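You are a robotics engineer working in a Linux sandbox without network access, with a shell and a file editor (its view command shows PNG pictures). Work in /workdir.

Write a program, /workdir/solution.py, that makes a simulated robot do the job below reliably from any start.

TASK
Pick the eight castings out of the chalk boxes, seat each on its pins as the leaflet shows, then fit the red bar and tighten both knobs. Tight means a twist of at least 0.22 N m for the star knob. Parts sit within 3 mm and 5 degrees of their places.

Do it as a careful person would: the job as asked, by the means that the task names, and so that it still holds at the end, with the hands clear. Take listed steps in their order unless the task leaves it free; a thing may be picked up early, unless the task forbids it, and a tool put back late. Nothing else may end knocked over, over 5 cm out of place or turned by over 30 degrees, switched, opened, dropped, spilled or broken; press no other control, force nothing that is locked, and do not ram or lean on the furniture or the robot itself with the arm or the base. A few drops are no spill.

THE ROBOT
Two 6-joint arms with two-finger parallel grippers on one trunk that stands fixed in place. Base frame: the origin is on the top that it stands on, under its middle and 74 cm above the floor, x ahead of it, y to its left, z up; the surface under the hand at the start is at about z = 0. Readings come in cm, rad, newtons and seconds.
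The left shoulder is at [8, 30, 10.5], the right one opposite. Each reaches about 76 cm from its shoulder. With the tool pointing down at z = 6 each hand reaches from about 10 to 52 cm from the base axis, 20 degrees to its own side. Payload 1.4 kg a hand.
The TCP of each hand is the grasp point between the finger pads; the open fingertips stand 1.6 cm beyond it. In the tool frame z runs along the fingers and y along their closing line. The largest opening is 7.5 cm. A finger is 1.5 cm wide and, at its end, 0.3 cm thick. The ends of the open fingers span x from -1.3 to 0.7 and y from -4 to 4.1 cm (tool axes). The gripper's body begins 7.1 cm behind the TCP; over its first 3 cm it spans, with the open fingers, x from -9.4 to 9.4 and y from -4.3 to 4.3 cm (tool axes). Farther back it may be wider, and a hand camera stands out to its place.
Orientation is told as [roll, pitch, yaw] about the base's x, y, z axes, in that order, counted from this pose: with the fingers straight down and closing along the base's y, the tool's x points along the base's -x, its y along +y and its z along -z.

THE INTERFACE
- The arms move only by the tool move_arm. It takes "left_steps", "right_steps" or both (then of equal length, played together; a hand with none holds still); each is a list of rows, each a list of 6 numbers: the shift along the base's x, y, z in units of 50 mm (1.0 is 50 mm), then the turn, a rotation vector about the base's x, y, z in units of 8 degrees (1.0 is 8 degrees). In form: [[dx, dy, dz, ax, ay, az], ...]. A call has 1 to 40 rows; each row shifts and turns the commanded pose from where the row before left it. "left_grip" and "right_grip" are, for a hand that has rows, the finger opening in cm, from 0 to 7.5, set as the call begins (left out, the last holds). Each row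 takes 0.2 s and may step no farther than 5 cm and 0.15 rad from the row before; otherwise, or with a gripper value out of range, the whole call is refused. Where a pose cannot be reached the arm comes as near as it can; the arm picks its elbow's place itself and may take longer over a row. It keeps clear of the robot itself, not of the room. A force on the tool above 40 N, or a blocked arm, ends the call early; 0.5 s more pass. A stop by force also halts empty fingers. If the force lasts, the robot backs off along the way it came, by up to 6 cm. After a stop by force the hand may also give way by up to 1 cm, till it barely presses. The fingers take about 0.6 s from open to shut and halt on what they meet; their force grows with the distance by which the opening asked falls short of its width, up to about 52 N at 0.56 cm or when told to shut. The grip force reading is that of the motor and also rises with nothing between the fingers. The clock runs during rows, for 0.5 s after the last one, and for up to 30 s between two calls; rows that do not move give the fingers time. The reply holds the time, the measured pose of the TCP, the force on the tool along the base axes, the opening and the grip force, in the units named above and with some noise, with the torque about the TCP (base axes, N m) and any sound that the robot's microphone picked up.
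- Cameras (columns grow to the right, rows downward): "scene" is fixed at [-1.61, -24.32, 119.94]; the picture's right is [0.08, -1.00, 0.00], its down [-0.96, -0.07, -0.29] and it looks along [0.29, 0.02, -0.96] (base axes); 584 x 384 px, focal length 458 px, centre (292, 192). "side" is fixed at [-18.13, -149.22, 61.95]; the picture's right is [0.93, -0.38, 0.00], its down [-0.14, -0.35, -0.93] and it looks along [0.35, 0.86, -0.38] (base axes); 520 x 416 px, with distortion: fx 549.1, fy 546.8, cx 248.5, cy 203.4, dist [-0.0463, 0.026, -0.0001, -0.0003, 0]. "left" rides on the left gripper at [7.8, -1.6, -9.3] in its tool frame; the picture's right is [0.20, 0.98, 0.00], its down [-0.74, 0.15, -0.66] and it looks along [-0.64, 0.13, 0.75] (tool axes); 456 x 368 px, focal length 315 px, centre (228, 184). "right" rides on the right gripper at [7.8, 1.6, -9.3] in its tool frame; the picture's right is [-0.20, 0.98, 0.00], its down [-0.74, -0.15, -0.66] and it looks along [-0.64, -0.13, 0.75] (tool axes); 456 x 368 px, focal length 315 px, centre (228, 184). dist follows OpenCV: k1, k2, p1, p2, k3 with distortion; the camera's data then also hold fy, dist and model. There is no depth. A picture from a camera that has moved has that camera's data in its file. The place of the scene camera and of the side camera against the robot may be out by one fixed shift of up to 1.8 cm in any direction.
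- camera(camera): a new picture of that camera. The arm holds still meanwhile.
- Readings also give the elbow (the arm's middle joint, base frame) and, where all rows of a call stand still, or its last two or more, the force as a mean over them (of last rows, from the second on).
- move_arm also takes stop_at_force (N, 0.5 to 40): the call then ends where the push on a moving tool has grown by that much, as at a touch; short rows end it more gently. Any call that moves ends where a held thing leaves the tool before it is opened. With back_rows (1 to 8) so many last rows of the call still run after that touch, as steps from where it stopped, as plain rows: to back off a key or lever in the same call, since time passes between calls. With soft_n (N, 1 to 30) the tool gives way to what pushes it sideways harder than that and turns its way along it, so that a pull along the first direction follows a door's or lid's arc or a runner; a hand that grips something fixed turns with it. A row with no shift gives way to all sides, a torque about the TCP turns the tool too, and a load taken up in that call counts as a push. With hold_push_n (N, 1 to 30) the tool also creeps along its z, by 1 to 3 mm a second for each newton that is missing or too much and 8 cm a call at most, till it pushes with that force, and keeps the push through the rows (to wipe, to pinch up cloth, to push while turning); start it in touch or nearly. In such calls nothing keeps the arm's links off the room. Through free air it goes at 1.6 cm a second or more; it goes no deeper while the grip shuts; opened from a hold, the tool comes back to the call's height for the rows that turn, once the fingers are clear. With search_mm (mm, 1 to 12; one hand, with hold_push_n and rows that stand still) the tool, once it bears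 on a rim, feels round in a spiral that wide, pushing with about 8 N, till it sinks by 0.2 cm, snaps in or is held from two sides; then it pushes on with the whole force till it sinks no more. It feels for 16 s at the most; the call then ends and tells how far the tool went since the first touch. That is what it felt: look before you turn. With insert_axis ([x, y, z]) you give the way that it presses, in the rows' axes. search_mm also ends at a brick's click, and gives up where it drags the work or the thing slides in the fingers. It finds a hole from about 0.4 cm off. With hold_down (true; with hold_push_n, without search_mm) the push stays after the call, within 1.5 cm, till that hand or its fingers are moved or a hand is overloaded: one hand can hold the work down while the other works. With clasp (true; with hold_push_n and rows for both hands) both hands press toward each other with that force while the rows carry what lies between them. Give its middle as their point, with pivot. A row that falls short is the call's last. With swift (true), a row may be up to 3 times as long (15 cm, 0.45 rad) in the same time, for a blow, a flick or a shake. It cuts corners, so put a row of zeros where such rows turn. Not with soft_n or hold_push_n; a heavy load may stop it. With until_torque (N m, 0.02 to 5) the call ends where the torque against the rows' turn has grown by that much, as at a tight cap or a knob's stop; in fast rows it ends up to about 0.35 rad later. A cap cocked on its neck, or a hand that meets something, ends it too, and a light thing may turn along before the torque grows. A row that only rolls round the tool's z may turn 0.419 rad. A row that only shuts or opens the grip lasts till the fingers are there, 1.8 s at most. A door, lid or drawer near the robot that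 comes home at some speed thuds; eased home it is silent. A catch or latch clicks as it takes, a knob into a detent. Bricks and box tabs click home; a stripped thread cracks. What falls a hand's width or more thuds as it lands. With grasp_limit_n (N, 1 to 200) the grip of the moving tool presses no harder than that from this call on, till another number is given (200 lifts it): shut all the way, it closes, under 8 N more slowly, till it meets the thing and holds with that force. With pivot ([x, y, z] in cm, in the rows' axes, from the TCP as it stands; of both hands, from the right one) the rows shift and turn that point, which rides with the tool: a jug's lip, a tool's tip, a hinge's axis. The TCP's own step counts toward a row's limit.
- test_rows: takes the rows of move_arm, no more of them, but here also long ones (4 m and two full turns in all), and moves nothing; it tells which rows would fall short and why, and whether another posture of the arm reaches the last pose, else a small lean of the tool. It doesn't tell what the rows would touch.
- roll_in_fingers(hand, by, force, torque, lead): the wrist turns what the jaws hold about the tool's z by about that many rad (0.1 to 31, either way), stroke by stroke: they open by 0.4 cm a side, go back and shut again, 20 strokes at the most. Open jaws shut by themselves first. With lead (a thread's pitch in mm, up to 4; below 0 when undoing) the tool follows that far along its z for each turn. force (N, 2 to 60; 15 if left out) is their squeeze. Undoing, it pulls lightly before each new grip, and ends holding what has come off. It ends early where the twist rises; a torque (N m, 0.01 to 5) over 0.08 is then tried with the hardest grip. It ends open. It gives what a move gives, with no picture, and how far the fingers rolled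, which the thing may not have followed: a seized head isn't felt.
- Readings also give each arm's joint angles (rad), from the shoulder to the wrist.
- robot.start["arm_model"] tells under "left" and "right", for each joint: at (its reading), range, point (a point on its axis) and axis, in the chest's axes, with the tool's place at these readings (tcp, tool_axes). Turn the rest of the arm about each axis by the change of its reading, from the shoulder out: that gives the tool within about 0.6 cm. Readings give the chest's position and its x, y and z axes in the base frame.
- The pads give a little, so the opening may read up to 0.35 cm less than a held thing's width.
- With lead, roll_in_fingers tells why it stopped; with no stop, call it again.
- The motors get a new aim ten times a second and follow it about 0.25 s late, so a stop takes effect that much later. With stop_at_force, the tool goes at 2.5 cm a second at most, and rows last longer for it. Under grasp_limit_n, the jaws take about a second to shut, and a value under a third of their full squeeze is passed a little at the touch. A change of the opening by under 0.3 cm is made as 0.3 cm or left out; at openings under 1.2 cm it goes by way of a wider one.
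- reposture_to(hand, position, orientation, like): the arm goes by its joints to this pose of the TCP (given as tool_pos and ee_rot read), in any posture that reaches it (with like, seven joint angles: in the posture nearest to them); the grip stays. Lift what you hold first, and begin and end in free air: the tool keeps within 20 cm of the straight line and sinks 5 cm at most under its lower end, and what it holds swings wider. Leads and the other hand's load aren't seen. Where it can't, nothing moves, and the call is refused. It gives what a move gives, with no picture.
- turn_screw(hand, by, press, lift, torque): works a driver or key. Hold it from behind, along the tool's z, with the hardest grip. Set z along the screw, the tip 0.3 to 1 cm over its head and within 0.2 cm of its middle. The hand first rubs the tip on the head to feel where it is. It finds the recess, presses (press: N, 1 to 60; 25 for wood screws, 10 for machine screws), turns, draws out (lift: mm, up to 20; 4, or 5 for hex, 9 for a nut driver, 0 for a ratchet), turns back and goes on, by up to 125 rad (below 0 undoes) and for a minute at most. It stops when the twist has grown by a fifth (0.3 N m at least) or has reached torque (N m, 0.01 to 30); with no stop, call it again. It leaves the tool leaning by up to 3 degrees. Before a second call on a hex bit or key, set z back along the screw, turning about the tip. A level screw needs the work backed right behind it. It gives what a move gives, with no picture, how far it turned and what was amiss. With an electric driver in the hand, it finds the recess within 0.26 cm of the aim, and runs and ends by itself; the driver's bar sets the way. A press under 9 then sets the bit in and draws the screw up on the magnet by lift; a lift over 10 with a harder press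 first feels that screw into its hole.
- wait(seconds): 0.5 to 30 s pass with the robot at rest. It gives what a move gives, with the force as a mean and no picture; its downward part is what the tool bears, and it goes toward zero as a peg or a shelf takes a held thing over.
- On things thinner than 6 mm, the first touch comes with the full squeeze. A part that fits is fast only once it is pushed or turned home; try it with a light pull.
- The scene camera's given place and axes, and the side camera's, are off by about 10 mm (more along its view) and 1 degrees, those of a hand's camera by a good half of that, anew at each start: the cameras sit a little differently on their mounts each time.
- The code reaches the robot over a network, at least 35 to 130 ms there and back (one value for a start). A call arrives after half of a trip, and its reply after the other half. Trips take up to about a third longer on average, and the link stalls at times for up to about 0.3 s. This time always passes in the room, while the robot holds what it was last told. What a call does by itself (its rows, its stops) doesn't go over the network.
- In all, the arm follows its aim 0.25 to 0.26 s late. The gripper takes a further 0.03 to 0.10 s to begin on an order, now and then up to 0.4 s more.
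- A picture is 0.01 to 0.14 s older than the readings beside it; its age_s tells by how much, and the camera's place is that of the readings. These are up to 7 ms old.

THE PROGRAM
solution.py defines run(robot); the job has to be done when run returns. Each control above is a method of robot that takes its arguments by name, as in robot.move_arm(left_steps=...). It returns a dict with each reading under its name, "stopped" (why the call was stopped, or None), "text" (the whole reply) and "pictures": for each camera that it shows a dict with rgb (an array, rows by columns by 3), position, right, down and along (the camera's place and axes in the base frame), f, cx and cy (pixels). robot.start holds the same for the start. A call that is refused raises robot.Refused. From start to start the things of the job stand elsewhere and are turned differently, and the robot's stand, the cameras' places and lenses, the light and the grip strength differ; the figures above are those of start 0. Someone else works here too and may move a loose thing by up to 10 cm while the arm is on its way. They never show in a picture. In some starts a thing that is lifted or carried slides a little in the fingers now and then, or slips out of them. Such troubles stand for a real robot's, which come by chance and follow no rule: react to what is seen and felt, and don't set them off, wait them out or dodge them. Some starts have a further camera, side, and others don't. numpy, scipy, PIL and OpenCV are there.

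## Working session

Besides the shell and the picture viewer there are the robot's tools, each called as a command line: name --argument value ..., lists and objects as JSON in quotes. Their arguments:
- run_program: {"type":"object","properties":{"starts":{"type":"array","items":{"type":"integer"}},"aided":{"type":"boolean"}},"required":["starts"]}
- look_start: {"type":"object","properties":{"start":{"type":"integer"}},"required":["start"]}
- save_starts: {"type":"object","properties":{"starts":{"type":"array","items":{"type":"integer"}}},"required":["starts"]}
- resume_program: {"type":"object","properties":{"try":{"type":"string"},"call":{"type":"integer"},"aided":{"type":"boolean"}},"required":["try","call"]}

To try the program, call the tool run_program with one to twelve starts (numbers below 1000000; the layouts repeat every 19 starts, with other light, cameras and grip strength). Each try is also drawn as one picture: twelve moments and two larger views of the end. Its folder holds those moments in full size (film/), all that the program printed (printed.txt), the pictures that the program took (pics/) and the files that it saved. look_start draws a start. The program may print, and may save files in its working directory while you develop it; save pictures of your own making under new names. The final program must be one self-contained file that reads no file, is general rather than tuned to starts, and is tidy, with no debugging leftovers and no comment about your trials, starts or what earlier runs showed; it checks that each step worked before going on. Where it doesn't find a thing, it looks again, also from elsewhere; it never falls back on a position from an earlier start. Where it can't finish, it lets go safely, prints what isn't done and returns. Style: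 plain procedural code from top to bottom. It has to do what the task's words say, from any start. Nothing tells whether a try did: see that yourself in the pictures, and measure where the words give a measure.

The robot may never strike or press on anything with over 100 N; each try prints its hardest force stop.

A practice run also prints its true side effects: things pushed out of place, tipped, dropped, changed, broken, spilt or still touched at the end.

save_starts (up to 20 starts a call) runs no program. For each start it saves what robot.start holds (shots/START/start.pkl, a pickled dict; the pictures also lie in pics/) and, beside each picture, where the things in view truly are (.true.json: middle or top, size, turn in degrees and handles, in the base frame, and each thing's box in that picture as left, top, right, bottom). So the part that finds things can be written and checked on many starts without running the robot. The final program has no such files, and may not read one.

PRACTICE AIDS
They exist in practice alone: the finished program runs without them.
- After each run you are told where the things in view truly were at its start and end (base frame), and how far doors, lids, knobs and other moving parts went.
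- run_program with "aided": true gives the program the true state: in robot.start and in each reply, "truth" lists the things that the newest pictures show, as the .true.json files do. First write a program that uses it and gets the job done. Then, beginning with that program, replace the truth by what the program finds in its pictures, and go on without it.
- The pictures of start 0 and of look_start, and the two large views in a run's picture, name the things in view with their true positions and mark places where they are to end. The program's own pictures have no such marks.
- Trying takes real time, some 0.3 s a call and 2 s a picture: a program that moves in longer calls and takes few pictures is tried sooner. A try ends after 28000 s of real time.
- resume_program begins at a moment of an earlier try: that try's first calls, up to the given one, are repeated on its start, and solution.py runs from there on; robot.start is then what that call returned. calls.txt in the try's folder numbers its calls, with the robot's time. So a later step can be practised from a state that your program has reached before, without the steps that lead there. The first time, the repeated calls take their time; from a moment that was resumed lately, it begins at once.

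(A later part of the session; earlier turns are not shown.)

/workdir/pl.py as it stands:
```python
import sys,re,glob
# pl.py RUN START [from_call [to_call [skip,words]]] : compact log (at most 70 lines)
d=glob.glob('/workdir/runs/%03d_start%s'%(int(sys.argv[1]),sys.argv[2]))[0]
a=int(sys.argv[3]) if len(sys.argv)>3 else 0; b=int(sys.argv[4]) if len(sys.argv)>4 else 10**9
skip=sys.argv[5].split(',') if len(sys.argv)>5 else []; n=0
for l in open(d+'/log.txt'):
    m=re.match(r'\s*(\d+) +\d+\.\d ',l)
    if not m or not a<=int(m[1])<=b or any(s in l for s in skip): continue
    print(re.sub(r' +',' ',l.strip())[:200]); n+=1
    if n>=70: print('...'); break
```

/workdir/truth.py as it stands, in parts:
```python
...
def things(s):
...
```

```bash
cd /workdir; python pl.py 15 218 318 365 | cut -c1-230; cat runs/015_start218/printed.txt | head; ls runs/015_start218
```

```text
318 620.2 drive l 33 err [ 0.02 -0.2 -0.08] dq [ 0.23 -0.19 0.31 -0.47 -1. -0.27] F [2.9, -1.2, -3.6] Mz -0.01 gap 1.38
319 621.8 drive l 2 err [-0.07 -0.11 0.08] dq [-0.04 -0.46 0.24 -0.07 -0.36 -0.32] F [-0.6, -1.5, -0.9] Mz 0.03 gap 1.38
319 621.8 => True
319 621.8 => True
319 621.8 let_go left 3.38
320 622.8 fingers 3.4 gap 3.38 force 0.0
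321 625.2 drive l 6 err [-0.01 0.15 -0.2 ] dq [ 0.22 0.02 0.45 -0.37 0.15 -0.25] F [0.5, -0.6, -2.5] Mz 0.02 gap 3.38
321 625.2 check_off left red bar
322 626.7 fingers 7.5 gap 7.5 force 0.0
323 626.7 look #91 <31.52 26.52 10.73 yaw -90.9 tilt 8.8>
323 626.7 jig n 529 0.98 [-0.47 0.49 -0.02] [0.01 0.02 0.01]
323 626.7 match red bar 0.97 seen 0.58 d [-0. -0.05 -0.08] [0.27 0.04 0.14]
323 626.7 TRUE [32.0, 25.1, 5.0] y-90 t0
323 626.7 => True
323 626.7 CHECKPOINT install red bar
323 626.7 CHECKPOINT install left knob
323 626.7 find left knob
323 626.7 plan left knob <59.60 51.80 0.00 yaw 0.0 tilt 0.0> None
324 633.0 drive r 23 err [ 0.05 0.18 -0.06] dq [ 0.3 0.11 -0.05 0.38 -0.13 -0.14] F [2.7, -2.6, 2.4] Mz -0.03 gap 7.49
325 637.4 drive l 16 err [-0.06 0.1 -0.16] dq [ 0.19 0.55 -0.69 0.6 -0.23 -0.05] F [-5.3, -4.4, -2.2] Mz 0.01 gap 7.5
326 637.4 look #92 <53.83 52.70 7.44 yaw -7.7 tilt 29.9>
326 637.4 recognise left knob [59.6 51.8 1.5] 12
326 637.4 match left knob 0.94 seen 1.00 d [ 0.04 -0.42 3.49] [-0.25 0.11 -0.03]
326 637.4 match left knob 0.38 seen 1.00 d [-0.11 -0.01 0.37] [ 0.11 -0.45 -0.05]
326 637.4 => True
326 637.4 => True
327 637.4 scene #93
327 637.4 plan left knob <60.37 51.31 -0.01 yaw 3.4 tilt 0.0> {side=left grip=229 spot=<28.00 48.00 0.00 yaw 15.0 tilt 0.0> turn=0.00 spare=2.00} lean 44 cost 5.6
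327 637.4 pick left left knob 229 2.00
328 640.0 fingers 5.8 gap 5.79 force 0.1
329 642.5 drive l 6 err [-0.05 -0.21 -0.36] dq [-0.18 0.53 -0.4 0.65 0.09 -0.04] F [-1.0, -1.0, 1.0] Mz 0.03 gap 5.79
330 642.5 look #94 <56.25 53.17 6.27 yaw -26.6 tilt 43.6>
330 642.5 match left knob 0.86 seen 1.00 d [-0. -0.37 -0. ] [-0.05 0.26 -0.14]
331 644.7 drive l 4 err [0.23 0.27 0.19] dq [ 0.1 0.43 -1.06 0.07 0.08 0.24] F [-3.9, -2.1, -0.3] Mz -0.03 gap 5.79
332 646.1 drive l 1 err [-0.04 0.14 -0.24] dq [ 0.07 0.16 0.17 -0.28 0.32 0.27] F [5.3, 4.4, 1.3] Mz 0.0 gap 5.79
333 647.5 drive l 1 err [-0.1 -0.01 -0.19] dq [ 0.07 0.4 -0.46 0.6 -0.05 0.16] F [0.5, 0.2, -1.4] Mz -0.01 gap 5.79
334 647.5 look #95 <57.70 52.78 4.33 yaw -26.3 tilt 43.8>
334 647.5 match left knob 0.54 seen 1.00 d [ 0.1 -0.5 -1.05] [ 0.61 -0.63 -0.12]
335 649.3 drive l 2 err [-0.01 0.11 -0.45] dq [ 0.12 0.51 0.01 -0.21 -0.08 -0.08] F [5.5, 4.5, 0.7] Mz 0.05 gap 5.79
335 649.3 => False
335 649.3 note_setback left knob {side=left grip=229 spot=<28.00 48.00 0.00 yaw 15.0 tilt 0.0> turn=0.00 spare=2.00}
335 649.3 find left knob
335 649.3 plan left knob <60.17 51.61 -0.09 yaw 3.3 tilt 0.0> None
336 650.7 fingers 7.5 gap 7.5 force 0.1
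337 653.3 drive l 6 err [-0.11 0.03 -0.59] dq [ 0.03 0.74 -0.21 0.33 0.12 -0.28] F [0.4, 1.3, -1.3] Mz -0.04 gap 7.5
338 653.3 look #96 <54.34 52.48 7.00 yaw -8.4 tilt 29.3>
338 653.3 recognise left knob [60.17 51.61 1.41] 12
338 653.3 match left knob 0.93 seen 1.00 d [-0.06 -0.45 2.76] [-0.76 0.21 0.13]
338 653.3 match left knob 0.33 seen 1.00 d [-0.11 -0.06 2.36] [ 0.31 -0.32 -0.05]
338 653.3 => True
338 653.3 => True
339 653.3 scene #97
339 653.3 plan left knob <60.72 50.97 0.07 yaw 2.9 tilt 0.0> {side=left grip=229 spot=<22.00 48.00 0.00 yaw 15.0 tilt 0.0> turn=0.00 spare=2.00} lean 44 cost 5.6
339 653.3 pick left left knob 229 2.00
340 655.9 fingers 5.8 gap 5.79 force 0.0
341 658.3 drive l 6 err [0.12 0.07 0.31] dq [-0.01 0.09 -0.76 0.32 0.01 0.04] F [0.4, 0.1, 1.4] Mz 0.04 gap 5.79
342 658.3 look #98 <56.19 53.43 7.70 yaw -27.2 tilt 44.2>
342 658.3 match left knob 0.90 seen 1.00 d [ 0.14 -0.52 1. ] [-0.27 0.57 -0.19]
343 660.5 drive l 4 err [-0.13 0.09 -0.02] dq [ 0.16 0.24 -0.5 0.72 -0.1 -0.38] F [-0.6, -0.4, 1.6] Mz -0.02 gap 5.79
344 660.5 look #99 <57.23 53.12 5.25 yaw -26.5 tilt 43.9>
344 660.5 match left knob 0.80 seen 1.00 d [-0.02 -0.51 -1.18] [ 0.15 -0.39 -0.15]
344 660.5 take left left knob <-0.63 0.36 2.57 yaw -30.0 tilt 44.0> 3.80 2.67
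345 663.0 drive l 6 err [0.05 0.05 0.33] dq [-0.01 -0.79 0.95 -0.92 0.13 0.23] F [-5.9, -3.8, 0.0] Mz -0.07 gap 5.79
346 664.4 drive l 1 err [ 0.2 0.04 -0.06] dq [-0. 0.4 -0.5 -0.21 -0.16 0.23] F [-6.5, -4.4, -1.5] Mz 0.03 gap 5.79
347 665.8 drive l 1 err [-0.37 -0.21 -0.48] dq [-0.04 0.01 0.7 0.32 0.18 0.41] F [1.5, 1.8, 0.2] Mz -0.02 gap 5.79
348 667.2 fingers 0.0 gap 0.0 force 45.9
348 667.2 let_go left 5.79
349 668.4 fingers 5.8 gap 5.79 force 0.0
350 671.2 drive l 8 err [ 0.06 0.12 -0.37] dq [ 0.06 0.78 -0.66 0.22 0.01 -0.14] F [6.5, 4.3, 1.3] Mz 0.02 gap 5.79
350 671.2 => False
...
Not done: right knob
calls.txt
d
film
film.png
log.txt
pics
printed.txt
solution.py
```

```bash
cd /workdir; cat src/50_arm.py
```

```text
# ---------------------------------------------------------------- the arms

def read_pose(reply, side):
    T = shift(*reply[side + "_tool_pos"])
    T[:3, :3] = Rotation.from_euler("xyz", reply[side + "_ee_rot"]).as_matrix()
    return T @ DOWN


def new_arm(start, side):
    tool = read_pose(start, side)
    mount = inv(tool) @ prepared(start["pictures"][side])["given"]
    return dict(side=side, q=inverse(side, tool), command=inverse(side, tool), bias=np.zeros(6), trail=TRAIL.copy(),
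                gap=start[side + "_finger_gap"], given_mount=mount, mount=mount, in_step=True, thing=None, held=None)


def joint_errors(errors, q):
    """How far the joints truly lie from their readings: offsets, and sag as the arm stretches."""
    forearm = np.sin(q[..., 1] + q[..., 2])
    total = errors[:6] + np.zeros_like(q)
    total[..., 1] += errors[6] * (np.sin(q[..., 1]) + forearm - 1.3)
    total[..., 2] += errors[7] * (forearm - 0.9)
    return total


def pose_at(belief, side, q):
    errors = belief[ARM_AT[side]]
    return forward(side, q + joint_errors(errors, q)) @ turn(*errors[8:])


def tool_of(job, arm):
    return pose_at(job["belief"], arm["side"], arm["q"])


def joints_for(job, side, T):
    """The joint readings at which the tool truly has this pose."""
    errors = job["belief"][ARM_AT[side]]
    q = inverse(side, T @ turn(*-errors[8:]))
    return q - joint_errors(errors, q - errors[:6])


def body_gap(side, q):
    """How far the hand and the forearm stay from the robot's own body at a stack of joint readings."""
    tool = forward(side, q)
    out = np.stack([np.cos(q[..., 0]), np.sin(q[..., 0])], -1)
    wrist = (tool @ [-TCP_OUT, 0, -HAND, 1])[..., :2] - BASE[side]
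    nearest = BASE[side] + out * np.clip(-out @ BASE[side], 0, norm(wrist, axis=-1))[..., None]
    balls, gaps = apply_each(tool, GUARDS[:, :3]), []
    for x, y, *half, rounding in BODY:
        beyond = abs(balls - [x, y, 0]) - half
        gaps.append(norm(np.maximum(beyond, 0), axis=-1) + np.minimum(beyond.max(-1), 0) - rounding - GUARDS[:, 3])
    return np.minimum(np.min(gaps, (0, -1)), norm(nearest, axis=-1) - POST_ROOM)


def leeway(job, side, poses):
    """How far the joints stay from their limits at these poses, in rad; nearness to the body counts alike."""
    q, (low, high) = joints_for(job, side, poses), JOINT_RANGE[side]
    bend = q[..., 2] + job["belief"][ARM_AT[side]][2] - low[2]
    room = np.minimum((np.minimum(q - low, high - q) - TRAIL).min(-1), bend)
    near = (room > -0.1) & (poses[..., 0, 3] < 26)
    room[near] = np.minimum(room[near], 0.05 * (body_gap(side, q[near]) - 0.5))
    return room


def other_arm(job, arm):
    return job["arms"][SIDES[arm["side"] == "left"]]


def thing_of(job, arm):
    return tool_of(job, arm) @ arm["held"]


def send(job, arm, rows, **options):
    """One call of move_arm. False if it ended early, which leaves the arm's command about where the arm is.

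    A thing that has slipped out of the fingers is taken to lie below them.
    """
    reply = job["robot"].move_arm(**{arm["side"] + "_steps": rows}, **options)
    for side, each in job["arms"].items():
        each["q"] = inverse(side, read_pose(reply, side))
        each["gap"], each["twist"] = reply[side + "_finger_gap"], reply[side + "_torque"][2]
    if arm["thing"] and arm["gap"] < 0.5:
        job["fallen"].add(arm["thing"]["name"])
        job["places"][arm["thing"]["name"]], arm["thing"] = levelled(thing_of(job, arm), 0.0), None
    if reply["stopped"] or ("out of reach" in reply["text"] and np.any(rows)):
        arm["command"], arm["in_step"] = arm["q"].copy(), False
        return False
    return True


def get_in_step(job, arm):
    """Gives the arm its command outright, as rows only add to a command that an early end left unknown."""
    pose = forward(arm["side"], arm["command"]) @ DOWN
    try:
        job["robot"].reposture_to(hand=arm["side"], position=pose[:3, 3].tolist(),
                                  orientation=Rotation.from_matrix(pose[:3, :3]).as_euler("xyz").tolist())
    except job["robot"].Refused:
        return
    arm["in_step"] = send(job, arm, [[0.0] * 6])


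def rows_for(arm, commands):
    """The rows of move_arm that lead through these joint commands."""
    rows = []
    for q in np.clip(commands, *JOINT_RANGE[arm["side"]]):
        before, after = forward(arm["side"], arm["command"]), forward(arm["side"], q)
        row = np.r_[(after - before)[:3, 3] / 5, untwist(after @ inv(before))[:3] / (8 * DEG)]
        parts = int(max(norm(row[:3]), norm(row[3:])) / 0.98) + 1
        rows += [(row / parts).tolist()] * parts
        arm["command"] = q
    return rows


def sag(arm, path):
    """How far the joints give under the held thing's weight, along a path of joint readings."""
    if not arm["thing"]:
        return 0.0
    heights = forward(arm["side"], path[:, None] + 1e-3 * np.eye(7, 6))[..., 2, :] @ arm["held"][:, 3]
    return arm["thing"]["weight"] * GIVE * (heights[:, :6] - heights[:, 6:]) / 1e-3


def drive(job, arm, path, rest=2, touching=False, **options):
    """Follows a path of joint readings, each joint led by as much as it trails. False if it was stopped."""
    path = np.vstack([arm["q"], path])
    ways, way, last = np.zeros_like(path), np.zeros(6), path[0]
    for k, q in enumerate(path):
        moves = abs(q - last) * LEVER > 0.04
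        ways[k] = way = np.where(moves, np.sign(q - last), way)
        last = np.where(moves, q, last)
    ways = np.where(ways == 0, ways[(ways != 0).argmax(0), np.arange(6)], ways)
    lead = ways * arm["trail"]
    lead[:, 1] *= 0.3 + 0.6 * (np.sin(path[:, 1]) + np.sin(path[:, 1] + path[:, 2]))
    commands = np.where(ways == 0, arm["command"], path + arm["bias"] + lead + sag(arm, path))
    if "until_torque" in options:
        # The stop goes by the axis of the first row's turn, so that row only rolls.
        commands = np.vstack([arm["command"] + [0, 0, 0, 0, 0, 0.01 * ways[0, 5]], commands])
    rows = rows_for(arm, commands) + [[0.0] * 6] * rest
    if not all(send(job, arm, rows[k:k + 40], **options) for k in range(0, len(rows), 40)):
        return False
    if not touching:
        miss = np.clip(path[-1] - arm["q"], -TRAIL, TRAIL) * abs(way) * (0.5 if len(path) < 8 else 0.2)
        arm["bias"] = np.clip(0.9 * arm["bias"] + miss, -1.3 * TRAIL, 1.3 * TRAIL)
        arm["trail"] = np.clip(arm["trail"] + 0.3 * miss * way, 0.6 * TRAIL, 1.5 * TRAIL)
    return True


def slide(job, arm, goal, pace=1.0, **options):
    """Moves the tool along a straight line, by about pace cm a row."""
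    start = tool_of(job, arm)
    way = untwist(inv(start) @ goal)
    count = int(max(norm(way[3:]), 25 * norm(way[:3])) / pace) + 1
    poses = np.array([start @ twist(way * k / count) for k in range(1, count + 1)])
    return drive(job, arm, joints_for(job, arm["side"], poses), **options)


def miss_of(job, arm, goal, points):
    """How far the worst of these points of the tool lies from where the goal puts it."""
    return norm(apply(tool_of(job, arm), points) - apply(goal, points), axis=1).max()


def settle(job, arm, goal, points, tolerance, tries=4):
    for _ in range(tries):
        if miss_of(job, arm, goal, points) < tolerance or not slide(job, arm, goal):
            break


def set_fingers(job, arm, opening):
    send(job, arm, [[0.0] * 6], **{arm["side"] + "_grip": float(opening)})


def open_hand(job, arm):
    if arm["gap"] < OPEN - 0.5:
        set_fingers(job, arm, OPEN)


def joint_path(start, goal, lift, pace):
    """Joint readings from start to goal, drawn toward the tucked posture on the way by this share."""
    t = np.linspace(0, 1, 101)[:, None]
    swing = np.clip((t - 0.2 * lift) / (1 - 0.4 * lift), 0, 1)
    path = start + swing * (goal - start)
    path[:, 1:5] += lift * np.clip(np.minimum(t, 1 - t) / 0.25, 0, 1) * (TUCKED - path)[:, 1:5]
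    length = np.r_[0, np.cumsum(norm(np.diff(path, axis=0) * np.maximum(LEVER, 37), axis=1) + 1e-6)]
    count = int(length[-1] / pace) + 3
    share = np.arange(1, count + 1) / count
    ease = min(0.5, 2.5 / count)
    share = np.cumsum(np.minimum(np.minimum(share, 1 - share + 0.5 / count) / ease, 1))
    return np.stack([np.interp(share / share[-1] * length[-1], length, joint) for joint in path.T], 1)


def swing_to(job, arm, q):
    """Goes through free air to these joint readings, no higher than it has to."""
    best, points = None, hand_points(arm["gap"])
    if arm["thing"]:
        points = np.r_[points, apply(arm["held"], arm["thing"]["relief"][::41])]
    for lift in (0, 0.1, 0.2, 0.35, 0.5, 0.75, 1.0):
        path = np.vstack([arm["q"], joint_path(arm["q"], q, lift, 1.5)])
        poses = pose_at(job["belief"], arm["side"], path)
        room = clearance(job["wide map"], poses, points)
        room = np.minimum(room, body_gap(arm["side"], path) - 1.0)
        steps = np.arange(len(room))
        wanted = np.minimum(1.2, np.minimum(room[0] + 0.1 * steps, room[-1] + 0.1 * steps[::-1]) - 0.3)
        if best is None or (room - wanted).min() > best[0]:
            best = ((room - wanted).min(), lift)
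        if best[0] >= 0:
            break
    arrived = drive(job, arm, joint_path(arm["q"], q, best[1], 3.5 if arm["thing"] else 5.0))
    if arrived and not arm["in_step"]:
        get_in_step(job, arm)
    return arrived


def park(job, arm, posture):
    q = posture * [np.sign(BASE[arm["side"]][1]), 1, 1, 1, 1, 1]
    if abs(arm["q"] - q)[:4].max() > 0.15:
        swing_to(job, arm, np.r_[q[:5], np.clip(arm["q"][5], -1, 1)])


def travel(job, arm, goal):
    """Takes the tool to a pose in free air, once the other arm is out of its way."""
    other = other_arm(job, arm)
    if other["q"][0] * np.sign(BASE[other["side"]][1]) < ASIDE[0] - 0.2:
        park(job, other, ASIDE)
    return swing_to(job, arm, joints_for(job, arm["side"], goal))


# ---------------------------------------------------------------- room to move

def hand_points(gap):
    """Points on the fingers, the gripper's body and its camera, in tool axes."""
    fingers = [(x, way * (gap / 2 + y), z) for way in (-1, 1)
               for level in np.linspace(FINGER_SECTIONS[:-1], FINGER_SECTIONS[1:], 4).reshape(-1, 5)
               for z, back, front, inner, outer in [level]
               for x in np.linspace(back, front, 4) for y in (inner, outer)]
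    body = grid_of((5.0, 2.5), (4.3, 4.3), (7.0, 3.5)) + [-TCP_OUT, 0, -14.1]
    camera = grid_of((1.6, 1.6), (3.2, 1.6), (1.5, 3.0)) + [7.8, 0, -9.3]
    return np.r_[fingers, body, camera]


def map_cells(xy):
    return np.clip(np.rint((xy - MAP[0]) / MAP_CELL).astype(int), 0, np.array(MAP[1]) - 1)


def heights_over(heights, poses, points):
    """For each pose, how high each of these points of the tool is over what stands below it."""
    world = apply_each(poses, points)
    cells = map_cells(world[..., :2])
    return world[..., 2] - heights[cells[..., 0], cells[..., 1]]


def clearance(heights, poses, points):
    return heights_over(heights, poses, points).min(1)


def raise_map(heights, points):
    cells = map_cells(points[:, :2])
    np.maximum.at(heights, (cells[:, 0], cells[:, 1]), points[:, 2])


def disc(x, y, radius, z):
    xy = grid_of(*[(radius, MAP_CELL / 2)] * 2)
    return at_height(xy[norm(xy, axis=1) <= radius] + [x, y], z)


def leaflet_face(ends, beyond):
    """Points on the sloping front of the leaflet's stand, given the ends of its foot, and this far beyond its sides."""
    start, end = ends
    xy = grid_of((5.0, MAP_CELL / 2), (norm(end - start) / 2 + beyond, MAP_CELL / 2)) + [5, 0]
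    stand = flat(*(start + end) / 2, np.arctan2(start[0] - end[0], end[1] - start[1]))
    return apply(stand, at_height(xy, 1.5 + xy[:, 0] * LEAFLET_SLOPE))


def draw_maps(job, without=None, standing=None):
    """Height maps of all that stands on the table, grown by a small margin and by a wide one."""
    heights = np.zeros(MAP[1], np.float32)
    for x, y, radius, z in FIXTURES:
        raise_map(heights, disc(x, y, radius, z))
    heights[map_cells(np.array([WALL_X, 0]))[0]:] = 100
    if job["jig seen"]:
        raise_map(heights, apply(jig_of(job["belief"]), job["jig"]["relief"]))
    for name, T in job["places"].items():
        if name != without:
            raise_map(heights, apply(T, job["models"][name]["relief"]))
    if standing is not None:
        hand = apply(tool_of(job, standing), grid_of((10.0, 0.5), (5.0, 0.5), (10.0, 2.0)) - [0, 0, 10])
        raise_map(heights, at_height(hand[:, :2], 100.0))
    for key, cells, beyond in (("close map", 3, -1.0), ("wide map", 13, 1.0)):
        if job["leaflet"] is not None:
            raise_map(heights, leaflet_face(job["leaflet"], beyond))
        job[key] = cv2.dilate(heights, cv2.getStructuringElement(cv2.MORPH_ELLIPSE, (cells, cells)))
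```

```bash
cd /workdir; cat src/70_plan.py src/80_handle.py
```

```text
# ---------------------------------------------------------------- planning

def backed(poses, rise):
    """Tool poses drawn back along the fingers till they are this much higher."""
    result = np.array(poses)
    result[..., :3, 3] += poses[..., :3, 2] * rise / np.minimum(poses[..., 2:3, 2], -0.6)
    return result


def reach_costs(job, side, poses, above):
    """Rules out the poses beyond the arm's limits, and makes those near them dear."""
    room = np.minimum(leeway(job, side, poses), leeway(job, side, above))
    stretch = norm(poses[..., :2, 3] - BASE[side], axis=-1)
    costs = np.interp(room, [-0.035, 0, 0.04, 0.15], [10, 2.5, 0.7, 0]) + (stretch / 50) ** 2
    return np.where(room > -0.035, costs, np.inf)


def room_costs(job, poses, gaps, grazes=0):
    """Rules out the poses at which the hand, opened this wide, would touch something; a close pass is dear.

    So many points of the fingers may graze something, at a cost.
    """
    costs, gaps = np.zeros(len(poses)), np.ceil(4 * gaps) / 4
    for gap in np.unique(gaps):
        points, which = hand_points(gap), gaps == gap
        on_body = points[:, 2] <= -4.5
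        close = heights_over(job["close map"], poses[which], points)
        count = (close[:, ~on_body] <= 0.1).sum(1)
        wide = clearance(job["wide map"], poses[which], points[on_body])
        costs[which] = np.where((count <= grazes) & (close[:, on_body].min(1) > 0.8),
                                np.interp(wide, [-20, 0, 0.5, 2], [20, 8, 1.5, 0]) + 1.5 * count, np.inf)
    return costs


def room_above(job, pose, gap, top):
    """How far the hand has to draw back from this pose for its fingertips to be over top and clear of all else."""
    rises = top - apply(pose, (0, 0, TIP))[2] + np.arange(0, 3.0, 0.25)
    clear = clearance(job["wide map"], np.array([backed(pose, rise) for rise in rises]), hand_points(gap)) > 0.3
    return rises[np.r_[clear[:-1], True].argmax()]


def table_costs(job, side, model, place, spare=SPARE):
    """For each grip, the cost of taking the thing from this place on the table or leaving it there."""
    poses = place @ model["grips"]
    crowded = clearance(job["wide map"], poses, grid_of((0.5, 1), (3.0, 1), (0, 1)) + [0, 0, TIP]) < 0
    room = room_costs(job, poses, model["widths"] + spare, 0 if spare == SPARE else 8)
    return reach_costs(job, side, poses, backed(poses, 4.0)) + room + crowded


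def nest_costs(job, side, model):
    """For each grip, the least cost of fitting the thing, and by how much it is then turned in its nest."""
    turns = np.arange(model["turns"]) * 2 * np.pi / model["turns"]
    costs = []
    for angle in turns:
        poses = jig_of(job["belief"]) @ model["nest"] @ turn(z=angle) @ model["grips"]
        cost = reach_costs(job, side, poses, shift(z=model["entry"] + 1.5) @ poses)
        cost += room_costs(job, poses, model["widths"] + 0.9)
        if model["kind"] == "knob":
            cost += np.where((model["leans"] == 0) & ~model["rough"], abs(joints_for(job, side, poses)[:, 5]), np.inf)
        costs.append(2 * cost + model["costs"] + model["setbacks"][side] + 8 * model["rough"])
    return np.min(costs, 0), turns[np.argmin(costs, 0)]


def free_spots(job, model):
    """Places on the table where the thing could lie with room all round it."""
    spots = np.array([flat(x + 28, y, yaw * DEG) for x, y, yaw in grid_of((18, 3), (54, 3), (165, 30))])
    spots = spots[abs(spots[:, 1, 3] - job["belief"][JIG_AT][1]) < 56]
    outline = cv2.convexHull(model["relief"][:, :2].astype(np.float32))[::2, 0]
    points = at_height(np.r_[outline + 1.0 * outline / norm(outline, axis=1, keepdims=True),
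                             model["relief"][::251, :2]], 0.0)
    return spots[clearance(job["wide map"] + ~job["bare"], spots, points) > -0.1]


def plan_move(job, name, spare=SPARE, ferry=True):
    """The hand, grip and goal for a thing: its nest, or else a spot from which a new grip gets it there."""
    model, place = job["models"][name], levelled(job["places"][name], 0.0)
    draw_maps(job, name)
    take = np.array([table_costs(job, side, model, place, spare) + model["setbacks"][side] for side in SIDES])
    fit, turns = np.swapaxes([nest_costs(job, side, model) for side in SIDES], 0, 1)
    best = np.unravel_index((take + fit).argmin(), take.shape)
    cost, plan = (take + fit)[best], dict(side=SIDES[best[0]], grip=best[1], spot=None, turn=turns[best])
    if ferry and cost > fit.min() + 4.0 and np.isfinite(take).any():
        detour, other = plan_ferry(job, model, place, take + model["costs"], fit)
        cost, plan = (detour, other) if detour + 1.0 < cost else (cost, plan)
    return dict(plan, spare=spare) if np.isfinite(cost) else None


def plan_ferry(job, model, place, take, fit):
    """The best spot on the table to move a thing to, given the costs of taking it and of fitting it."""
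    note_bare_table(job, scene_picture(job))
    spots = free_spots(job, model)
    way = 0.02 * norm(spots[:, :2, 3] - place[:2, 3], axis=1)

    def by_reach(side, costs):
        cheapest = np.argsort(costs)[:16]
        poses = spots[:, None] @ model["grips"][cheapest]
        return np.minimum((reach_costs(job, side, poses, poses) + costs[cheapest]).min(1), SECOND_MOVE)

    guess = way + sum(np.minimum(*map(by_reach, SIDES, leg)) for leg in (take, fit))
    best, hits = (np.inf, None), 0
    for k in np.argsort(guess)[:1200:3]:
        there = np.array([table_costs(job, side, model, spots[k]) for side in SIDES])
        onward = min((there + fit).min(), SECOND_MOVE - np.isfinite(there).mean())
        index, grip = np.unravel_index((take + there).argmin(), there.shape)
        total = (take + there)[index, grip] + way[k] + onward
        if total < best[0]:
            best = (total, dict(side=SIDES[index], grip=grip, spot=spots[k], turn=0.0))
        hits += total < SECOND_MOVE - 1
        if hits >= 25:
            break
    return best


def note_setback(job, name, plan):
    """Makes a grip that didn't work, and those like it, dearer from now on."""
    model = job["models"][name]
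    apart = norm(model["grips"] - model["grips"][plan["grip"]], axis=(1, 2))
    model["setbacks"][plan["side"]] += 1.5 * np.exp(-(apart / 0.4) ** 2)

# ---------------------------------------------------------------- taking, carrying and setting down

def pick(job, arm, name, grip, spare):
    """Takes a thing that has just been seen on the table and lifts it, aiming by sight on the way down."""
    model = job["models"][name]
    on_thing, width = model["grips"][grip], model["widths"][grip]
    if model["kind"] == "knob" or spare < SPARE:
        set_fingers(job, arm, min(OPEN, width + spare))
    else:
        open_hand(job, arm)
    draw_maps(job)
    over = room_above(job, job["places"][name] @ on_thing, arm["gap"], model["hull"][:, 2].max() + 0.5)
    if not travel(job, arm, backed(job["places"][name] @ on_thing, over + 2.0)):
        return False
    for search in (1.5, 0.6):
        pic = look(job, arm)
        fit = match_near(pic, model, job["places"][name], search, 6 * DEG, ON_TABLE)
        if not convincing(fit):
            slide(job, arm, backed(pic["tool"], 2.0), 2.0)
            return False
        note_sighting(job, pic, name, fit)
        if search > 1:
            steer(job, arm, backed(job["places"][name] @ on_thing, over), width, 0.25)
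    if arm["gap"] > width + spare + 0.3:
        set_fingers(job, arm, width + spare)
    if take(job, arm, name, on_thing, width, over):
        slide(job, arm, backed(tool_of(job, arm), 4.0), 1.0)
    return arm["thing"] is not None


def steer(job, arm, goal, width, tolerance):
    """Brings the fingertips, this far apart, to where the goal puts them. False if they stay far off."""
    tips = np.array([(0, way * width / 2, TIP) for way in (-1, 1)])
    slide(job, arm, goal, 0.8)
    settle(job, arm, goal, tips, tolerance, 2)
    return miss_of(job, arm, goal, tips) < 0.7


def take(job, arm, name, on_thing, width, over):
    """Goes down from this far over a thing and shuts the fingers on it. The arm notes its pose in the tool's frame."""
    if not steer(job, arm, job["places"][name] @ on_thing, width, 0.18):
        slide(job, arm, backed(tool_of(job, arm), over + 1.0), 0.8)
        return False
    held, opening = inv(tool_of(job, arm)) @ job["places"][name], arm["gap"]
    set_fingers(job, arm, 0.0)
    if abs(arm["gap"] - width) > 0.8:
        let_go(job, arm, opening)
        return False
    arm["thing"], arm["held"] = job["models"][name], shift(y=inv(on_thing)[1, 3] - held[1, 3]) @ held
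    forget(job, name)
    draw_maps(job)
    return True


def let_go(job, arm, opening):
    """Opens the fingers and draws them straight back. A thing that they held is taken to stay where it is."""
    tool = tool_of(job, arm)
    if arm["thing"]:
        job["places"][arm["thing"]["name"]], arm["thing"] = thing_of(job, arm), None
    set_fingers(job, arm, min(OPEN, opening))
    slide(job, arm, backed(tool, 4.2), 0.8)


def check_hold(job, arm, pic):
    """Notes how the thing sits in the fingers, as this picture shows it. False if it isn't seen there."""
    model, held = arm["thing"], arm["held"]
    fit = match_near(pic, model, pic["tool"] @ held, 0.5, 8 * DEG, IN_HAND)
    if fit["match"] < 0.8:
        tilts = (9, 3) if model["kind"] == "bar" else (30, 6)
        slid = [pic["tool"] @ shift(z=z) @ turn(y=tilt * DEG) @ held for z, tilt in grid_of((0.6, 0.6), tilts)]
        shifts = at_height(grid_of((1.5, 0.15), (1.5, 0.15)), 0.0)
        tried = [best_shift(pic, model["channel"], edges_of(model, pic, pose)[::2], pose, shifts) for pose in slid]
        other = match_near(pic, model, max(tried, key=lambda entry: entry[1])[0], 0.25, 4 * DEG, IN_HAND)
        fit = other if other["match"] > max(fit["match"] + 0.1, 0.75) else fit
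    if fit["match"] < 0.6:
        return False
    seen = inv(pic["tool"]) @ fit["pose"]
    arm["held"] = seen @ shift((inv(seen) @ held)[0, 3]) if model["kind"] == "bar" else seen
    return True


def set_down(job, arm, pose):
    """Lowers the held thing till it meets the table in this pose, and lets go."""
    if any(arm["thing"] and travel(job, arm, backed(pose @ inv(arm["held"]), 3.5)) for _ in range(3)):
        if arm["thing"] and arm["held"][2, 2] < -0.6:
            check_hold(job, arm, look(job, arm))
        for rise in (1.4, 0.0):
            if arm["thing"]:
                slide(job, arm, backed(shift(z=0.1) @ pose @ inv(arm["held"]), rise), 0.5, touching=not rise)
    let_go(job, arm, arm["gap"] + SPARE)


# ---------------------------------------------------------------- fitting things to the jig

def see_nest(job, arm, pic):
    """The jig's pose in the picture of a hand that holds a thing. By a stud, the fitted bar shows it best."""
    jig = see_jig(job, pic)
    if arm["thing"]["kind"] == "knob":
        bar, pic = job["models"]["red bar"], dict(pic, hidden=pic["hidden"].copy())
        hide(pic, pic["tool"] @ arm["held"], grid_of((2.2, 4.4), (2.2, 4.4), (1.5, 3.0)) + [0, 0, 1.5])
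        fit = match_near(pic, bar, jig @ bar["nest"], 0.4, 0, np.array([0.01, 0.01, 0.01, 0.3, 0.3, 0.15]))
        if fit["match"] > 0.7 and fit["good"].sum() > 30:
            jig = learn(job, aim_camera(job, pic), lambda belief: jig_of(belief) @ bar["nest"], fit) @ inv(bar["nest"])
    return jig


def line_up(job, arm, target, tries):
    """Brings the held thing to this pose on the jig, by sight. Returns where that is for the arm, or None."""
    for attempt in range(tries + 1):
        pic = look(job, arm)
        if not arm["thing"] or not check_hold(job, arm, pic):
            return None
        marks, tolerance = arm["thing"]["marks"], 0.17 if arm["thing"]["kind"] == "casting" else 0.13
        goal = see_nest(job, arm, pic) @ target
        misses = apply(thing_of(job, arm), marks) - apply(goal, marks)
        aside = norm(misses[:, :2], axis=1).max()
        if attempt == tries or (aside < tolerance and abs(misses[:, 2]).max() < 0.3):
            return goal if aside < 0.6 else None
        if slide(job, arm, goal @ inv(arm["held"]), 0.6):
            settle(job, arm, goal @ inv(arm["held"]), apply(arm["held"], marks), tolerance, 2)


def view_bar_end(job, arm):
    """Brings the free hand to where it looks across the held bar's nearer end. Returns that hand, or None."""
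    helper, jig = other_arm(job, arm), jig_of(job["belief"])
    target = apply(jig, (0, np.sign(BASE[helper["side"]][1]) * BAR_HALF[0], STUD_TOP))
    draw_maps(job, standing=arm)
    cost, pose = view_from(job, helper["side"], target, yaw_of(jig), (22, 26, 30, 36, 42), 25.0)
    open_hand(job, helper)
    arrived = np.isfinite(cost) and swing_to(job, helper, joints_for(job, helper["side"], pose))
    draw_maps(job)
    return helper if arrived else None


def check_bar_end(job, arm, helper):
    """Notes how the bar sits lengthwise in the fingers, which only the other hand's camera can see."""
    pic = look(job, arm)
    check_hold(job, arm, pic)
    expected = inv(see_jig(job, pic)) @ thing_of(job, arm)
    pic = look(job, helper)
    jig = see_jig(job, pic)
    rows, columns = np.indices(pic["hidden"].shape)
    along = on_plane(pic, inv(jig) @ pic["pose"], np.dstack([columns, rows]), expected[2, 3])[0][..., 1]
    pic["hidden"] = np.maximum(pic["hidden"], along * np.sign(BASE[helper["side"]][1]) < 7).astype(np.float32)
    fit = match_near(pic, arm["thing"], jig @ expected, 1.5, 0, np.array([0.02, 0.01, 0.02, 0.6, 0.3, 0.15]))
    if fit["match"] > 0.6:
        arm["held"] = arm["held"] @ shift((inv(jig @ expected) @ fit["pose"])[0, 3])


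def lower(job, arm, above, depth):
    """Lowers the held thing from this pose in stages, feeling round where it comes to rest. True if it went down."""
    spiral = [shift(*0.45 * np.sin(a / 4) * np.array([np.cos(a), np.sin(a)])) for a in np.linspace(0, 4 * np.pi, 33)]
    for share in (0.4, 0.7, 1.0):
        goal = shift(z=-share * depth) @ above @ inv(arm["held"])
        slide(job, arm, goal, 0.35, touching=True)
        if arm["thing"] and tool_of(job, arm)[2, 3] > goal[2, 3] + 0.5:
            drive(job, arm, joints_for(job, arm["side"], spiral @ goal), touching=True)
        if not arm["thing"] or tool_of(job, arm)[2, 3] > goal[2, 3] + 0.5:
            return False
    return True


def seat(job, arm, turned):
    """Gets the held thing onto its pins or studs; a knob till its thread has taken. The hand keeps its hold."""
    model, helper = arm["thing"], None
    nest, hover = model["nest"] @ turn(z=turned), model["entry"] + HOVER
    if not travel(job, arm, jig_of(job["belief"]) @ shift(z=hover + 1.0 + model["weight"]) @ nest @ inv(arm["held"])):
        return False
    if model["kind"] == "bar" and line_up(job, arm, shift(z=hover + 0.3) @ nest, 2) is not None:
        helper = view_bar_end(job, arm)
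    for nudge in NUDGES:
        if helper and arm["thing"]:
            check_bar_end(job, arm, helper)
        above = line_up(job, arm, shift(*nudge, hover) @ nest, 4)
        if above is None:
            return False
        if start_thread(job, arm, above) if model["kind"] == "knob" else lower(job, arm, above, hover):
            return True
        if arm["thing"]:
            slide(job, arm, above @ inv(arm["held"]), 0.6)
    return False


def check_off(job, arm, name):
    """Counts a thing as done if the hand's camera sees it in its nest, from where it is or from farther off."""
    model = job["models"][name]
    if norm((job["places"][name] - jig_of(job["belief"]) @ model["nest"])[:2, 3]) > 1.5:
        return False
    for distance in (None, 22, 30):
        nest = jig_of(job["belief"]) @ model["nest"]
        if distance:
            draw_maps(job)
            cost, pose = view_from(job, arm["side"], nest[:3, 3], 0.0, distance + np.arange(0, 12, 3), 1.0)
            if not np.isfinite(cost) or not travel(job, arm, pose):
                continue
        open_hand(job, arm)
        pic = look(job, arm)
        fit_nest = see_jig(job, pic) @ model["nest"]
        fit = match_near(pic, model, fit_nest, 0.25, np.pi / 6 * (model["kind"] == "knob"), ON_TABLE)
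        misses = apply(inv(fit_nest) @ fit["pose"], model["marks"]) - model["marks"]
        if convincing(fit) and (abs(misses) < IN_NEST[model["kind"]]).all():
            claim(job, name, nest)
            job["done"].add(name)
            return True
    return False
```

```bash
cd /workdir; python pl.py 15 218 350 364 | cut -c1-200; Z=1 python dv.py 15_218 92 94 95 98 99 100
```

```text
350 671.2 drive l 8 err [ 0.06 0.12 -0.37] dq [ 0.06 0.78 -0.66 0.22 0.01 -0.14] F [6.5, 4.3, 1.3] Mz 0.02 gap 5.79
350 671.2 => False
350 671.2 => False
350 671.2 note_setback left knob {side=left grip=229 spot=<22.00 48.00 0.00 yaw 15.0 tilt 0.0> turn=0.00 spare=2.00}
350 671.2 find left knob
350 671.2 plan left knob <60.32 51.26 -0.16 yaw 2.1 tilt 0.0> None
351 672.5 fingers 7.5 gap 7.49 force 0.1
352 674.9 drive l 6 err [-0.28 0.03 -0.68] dq [ 0.22 0.58 0.25 0.29 -0.22 -0.11] F [3.1, 2.9, -0.3] Mz -0.08 gap 7.49
353 674.9 look #100 <54.34 52.17 6.76 yaw -8.4 tilt 29.3>
353 674.9 recognise left knob [60.32 51.26 1.34] 12
353 674.9 match left knob 0.00 seen 1.00 d [ 0. 0. -28.86] [-0.11 -0.03 0. ]
353 674.9 => False
354 677.9 drive l 8 err [0.45 0.23 0.81] dq [ 0.11 -0.83 -0.12 -1.29 -0.14 -0.04] F [3.7, 1.4, 0.6] Mz -0.05 gap 7.49
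355 677.9 look #101 <49.41 47.09 15.66 yaw 21.4 tilt 22.2>
355 677.9 recognise left knob [60.32 51.26 1.34] 17
355 677.9 => False
355 677.9 recover left knob <60.32 51.26 -0.16 yaw 2.1 tilt 0.0> 0.00
356 681.1 drive l 8 err [-0.02 -0.12 -0.1 ] dq [-0.12 0.09 -0.01 0.15 0.1 0.25] F [-1.2, 0.0, -0.1] Mz 0.05 gap 7.49
357 681.1 look #102 <51.20 52.57 10.56 yaw -8.5 tilt 29.8>
358 683.0 drive l 3 err [-0.02 -0.05 0.04] dq [-0.06 -0.01 -0.1 0.17 0.06 -0. ] F [2.6, 0.8, 0.4] Mz 0.04 gap 7.49
359 683.0 look #103 <51.22 52.61 10.69 yaw -8.7 tilt 30.0>
360 687.1 drive l 14 err [-0.33 0.21 -0.36] dq [ 0.43 -0.1 0.79 -0.04 -0.33 -0.21] F [3.3, 0.7, 0.1] Mz -0.06 gap 7.49
361 687.1 look #104 <51.05 40.31 13.33 yaw 51.4 tilt 29.3>
362 689.0 drive l 3 err [-0.05 0.24 0.08] dq [ 0.41 -0.12 -0.02 -0.01 -0.33 -0.09] F [-0.7, 0.7, -1.5] Mz -0.06 gap 7.49
363 689.0 look #105 <51.33 40.31 13.77 yaw 51.6 tilt 29.9>
363 689.0 locate left knob [60.32 51.26 2.5 ]
363 689.0 pics 102 found False [71.84 43.12 2.43] 125 TRUE [72.0, 41.5, 1.7] y-147 t59 [29.1, -9.4, 1.4] y-42 t0
363 689.0 => <72.30 42.09 3.22 yaw -169.9 tilt 54.9>
363 689.0 => False
364 707.0 drive l 21 err [0.37 0.17 0.23] dq [-0.35 -0.66 0.51 0.04 -0.1 1.4 ] F [-0.2, 2.4, 0.6] Mz 0.01 gap 7.49
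```

View /workdir/v/a.png

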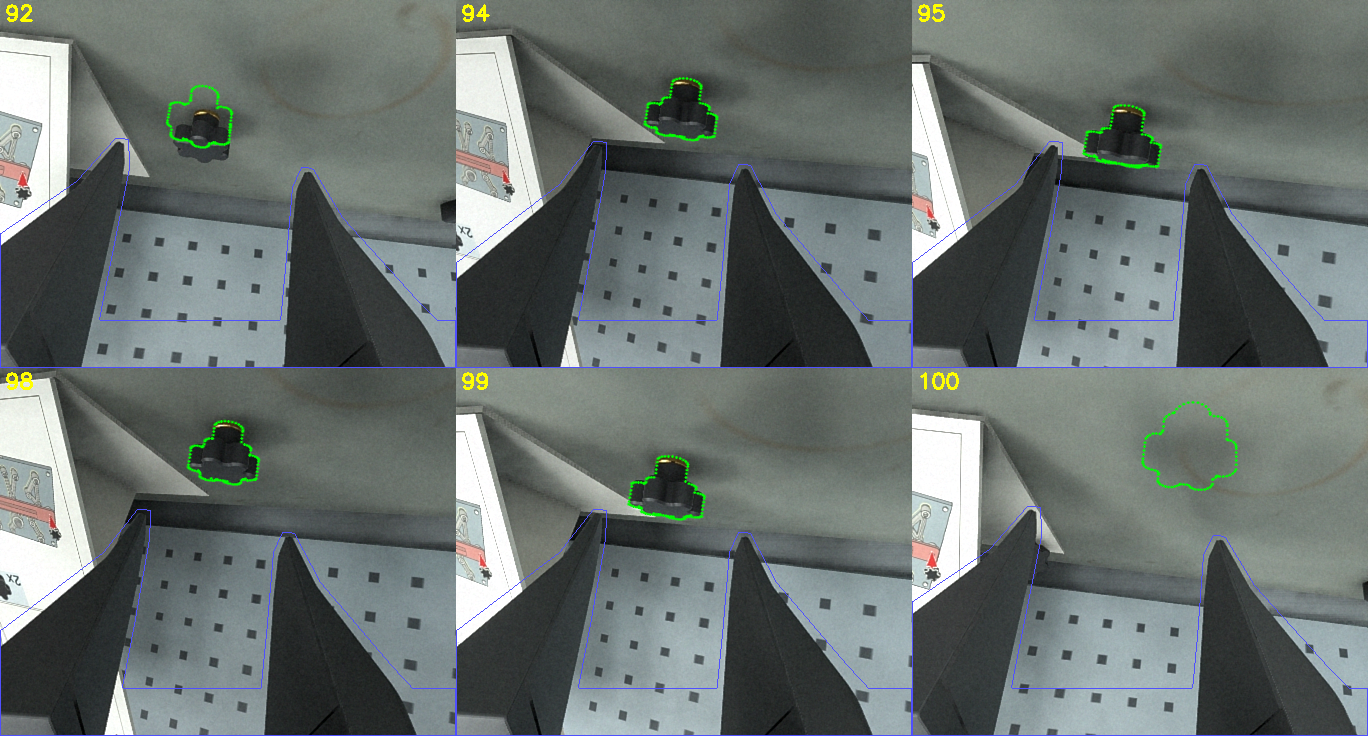

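```bash
cd /workdir; cat truth.py | head -30; python - <<'E'
from truth import *
import numpy as np
for s in range(19):
    T=things(s)
    out=[]
    for t in (T.values() if isinstance(T,dict) else T):
        n=t.get('name')
        p=t.get('middle') or t.get('top')
        if p is None: continue
        d=min(np.hypot(p[0]-6,p[1]-30),np.hypot(p[0]-6,p[1]+30))
        if d>50 and any(k in n for k in ('knob','arm','carrier','link','bracket','wish','bar')): out.append(f"{n[:22]} ({p[0]:.0f},{p[1]:.0f}) {d:.1f}")
    print(s,'; '.join(out)[:220])
E
```

```text
import json,glob
def things(s):
    out=[]
    for c in ['scene','side','left','right']:
        try: t=json.load(open(f'shots/{s}/pics/000_{c}.true.json'))['things']
        except FileNotFoundError: continue
        for x in t:
            if not any(o['name']==x['name'] and o['centre']==x['centre'] for o in out): out.append(x)
    return out
0 
1 
2 
3 
4 
5 
6 
7 
8 
9 
10 
11 
12 
13 
14 
15 
16 
17 
18 
```

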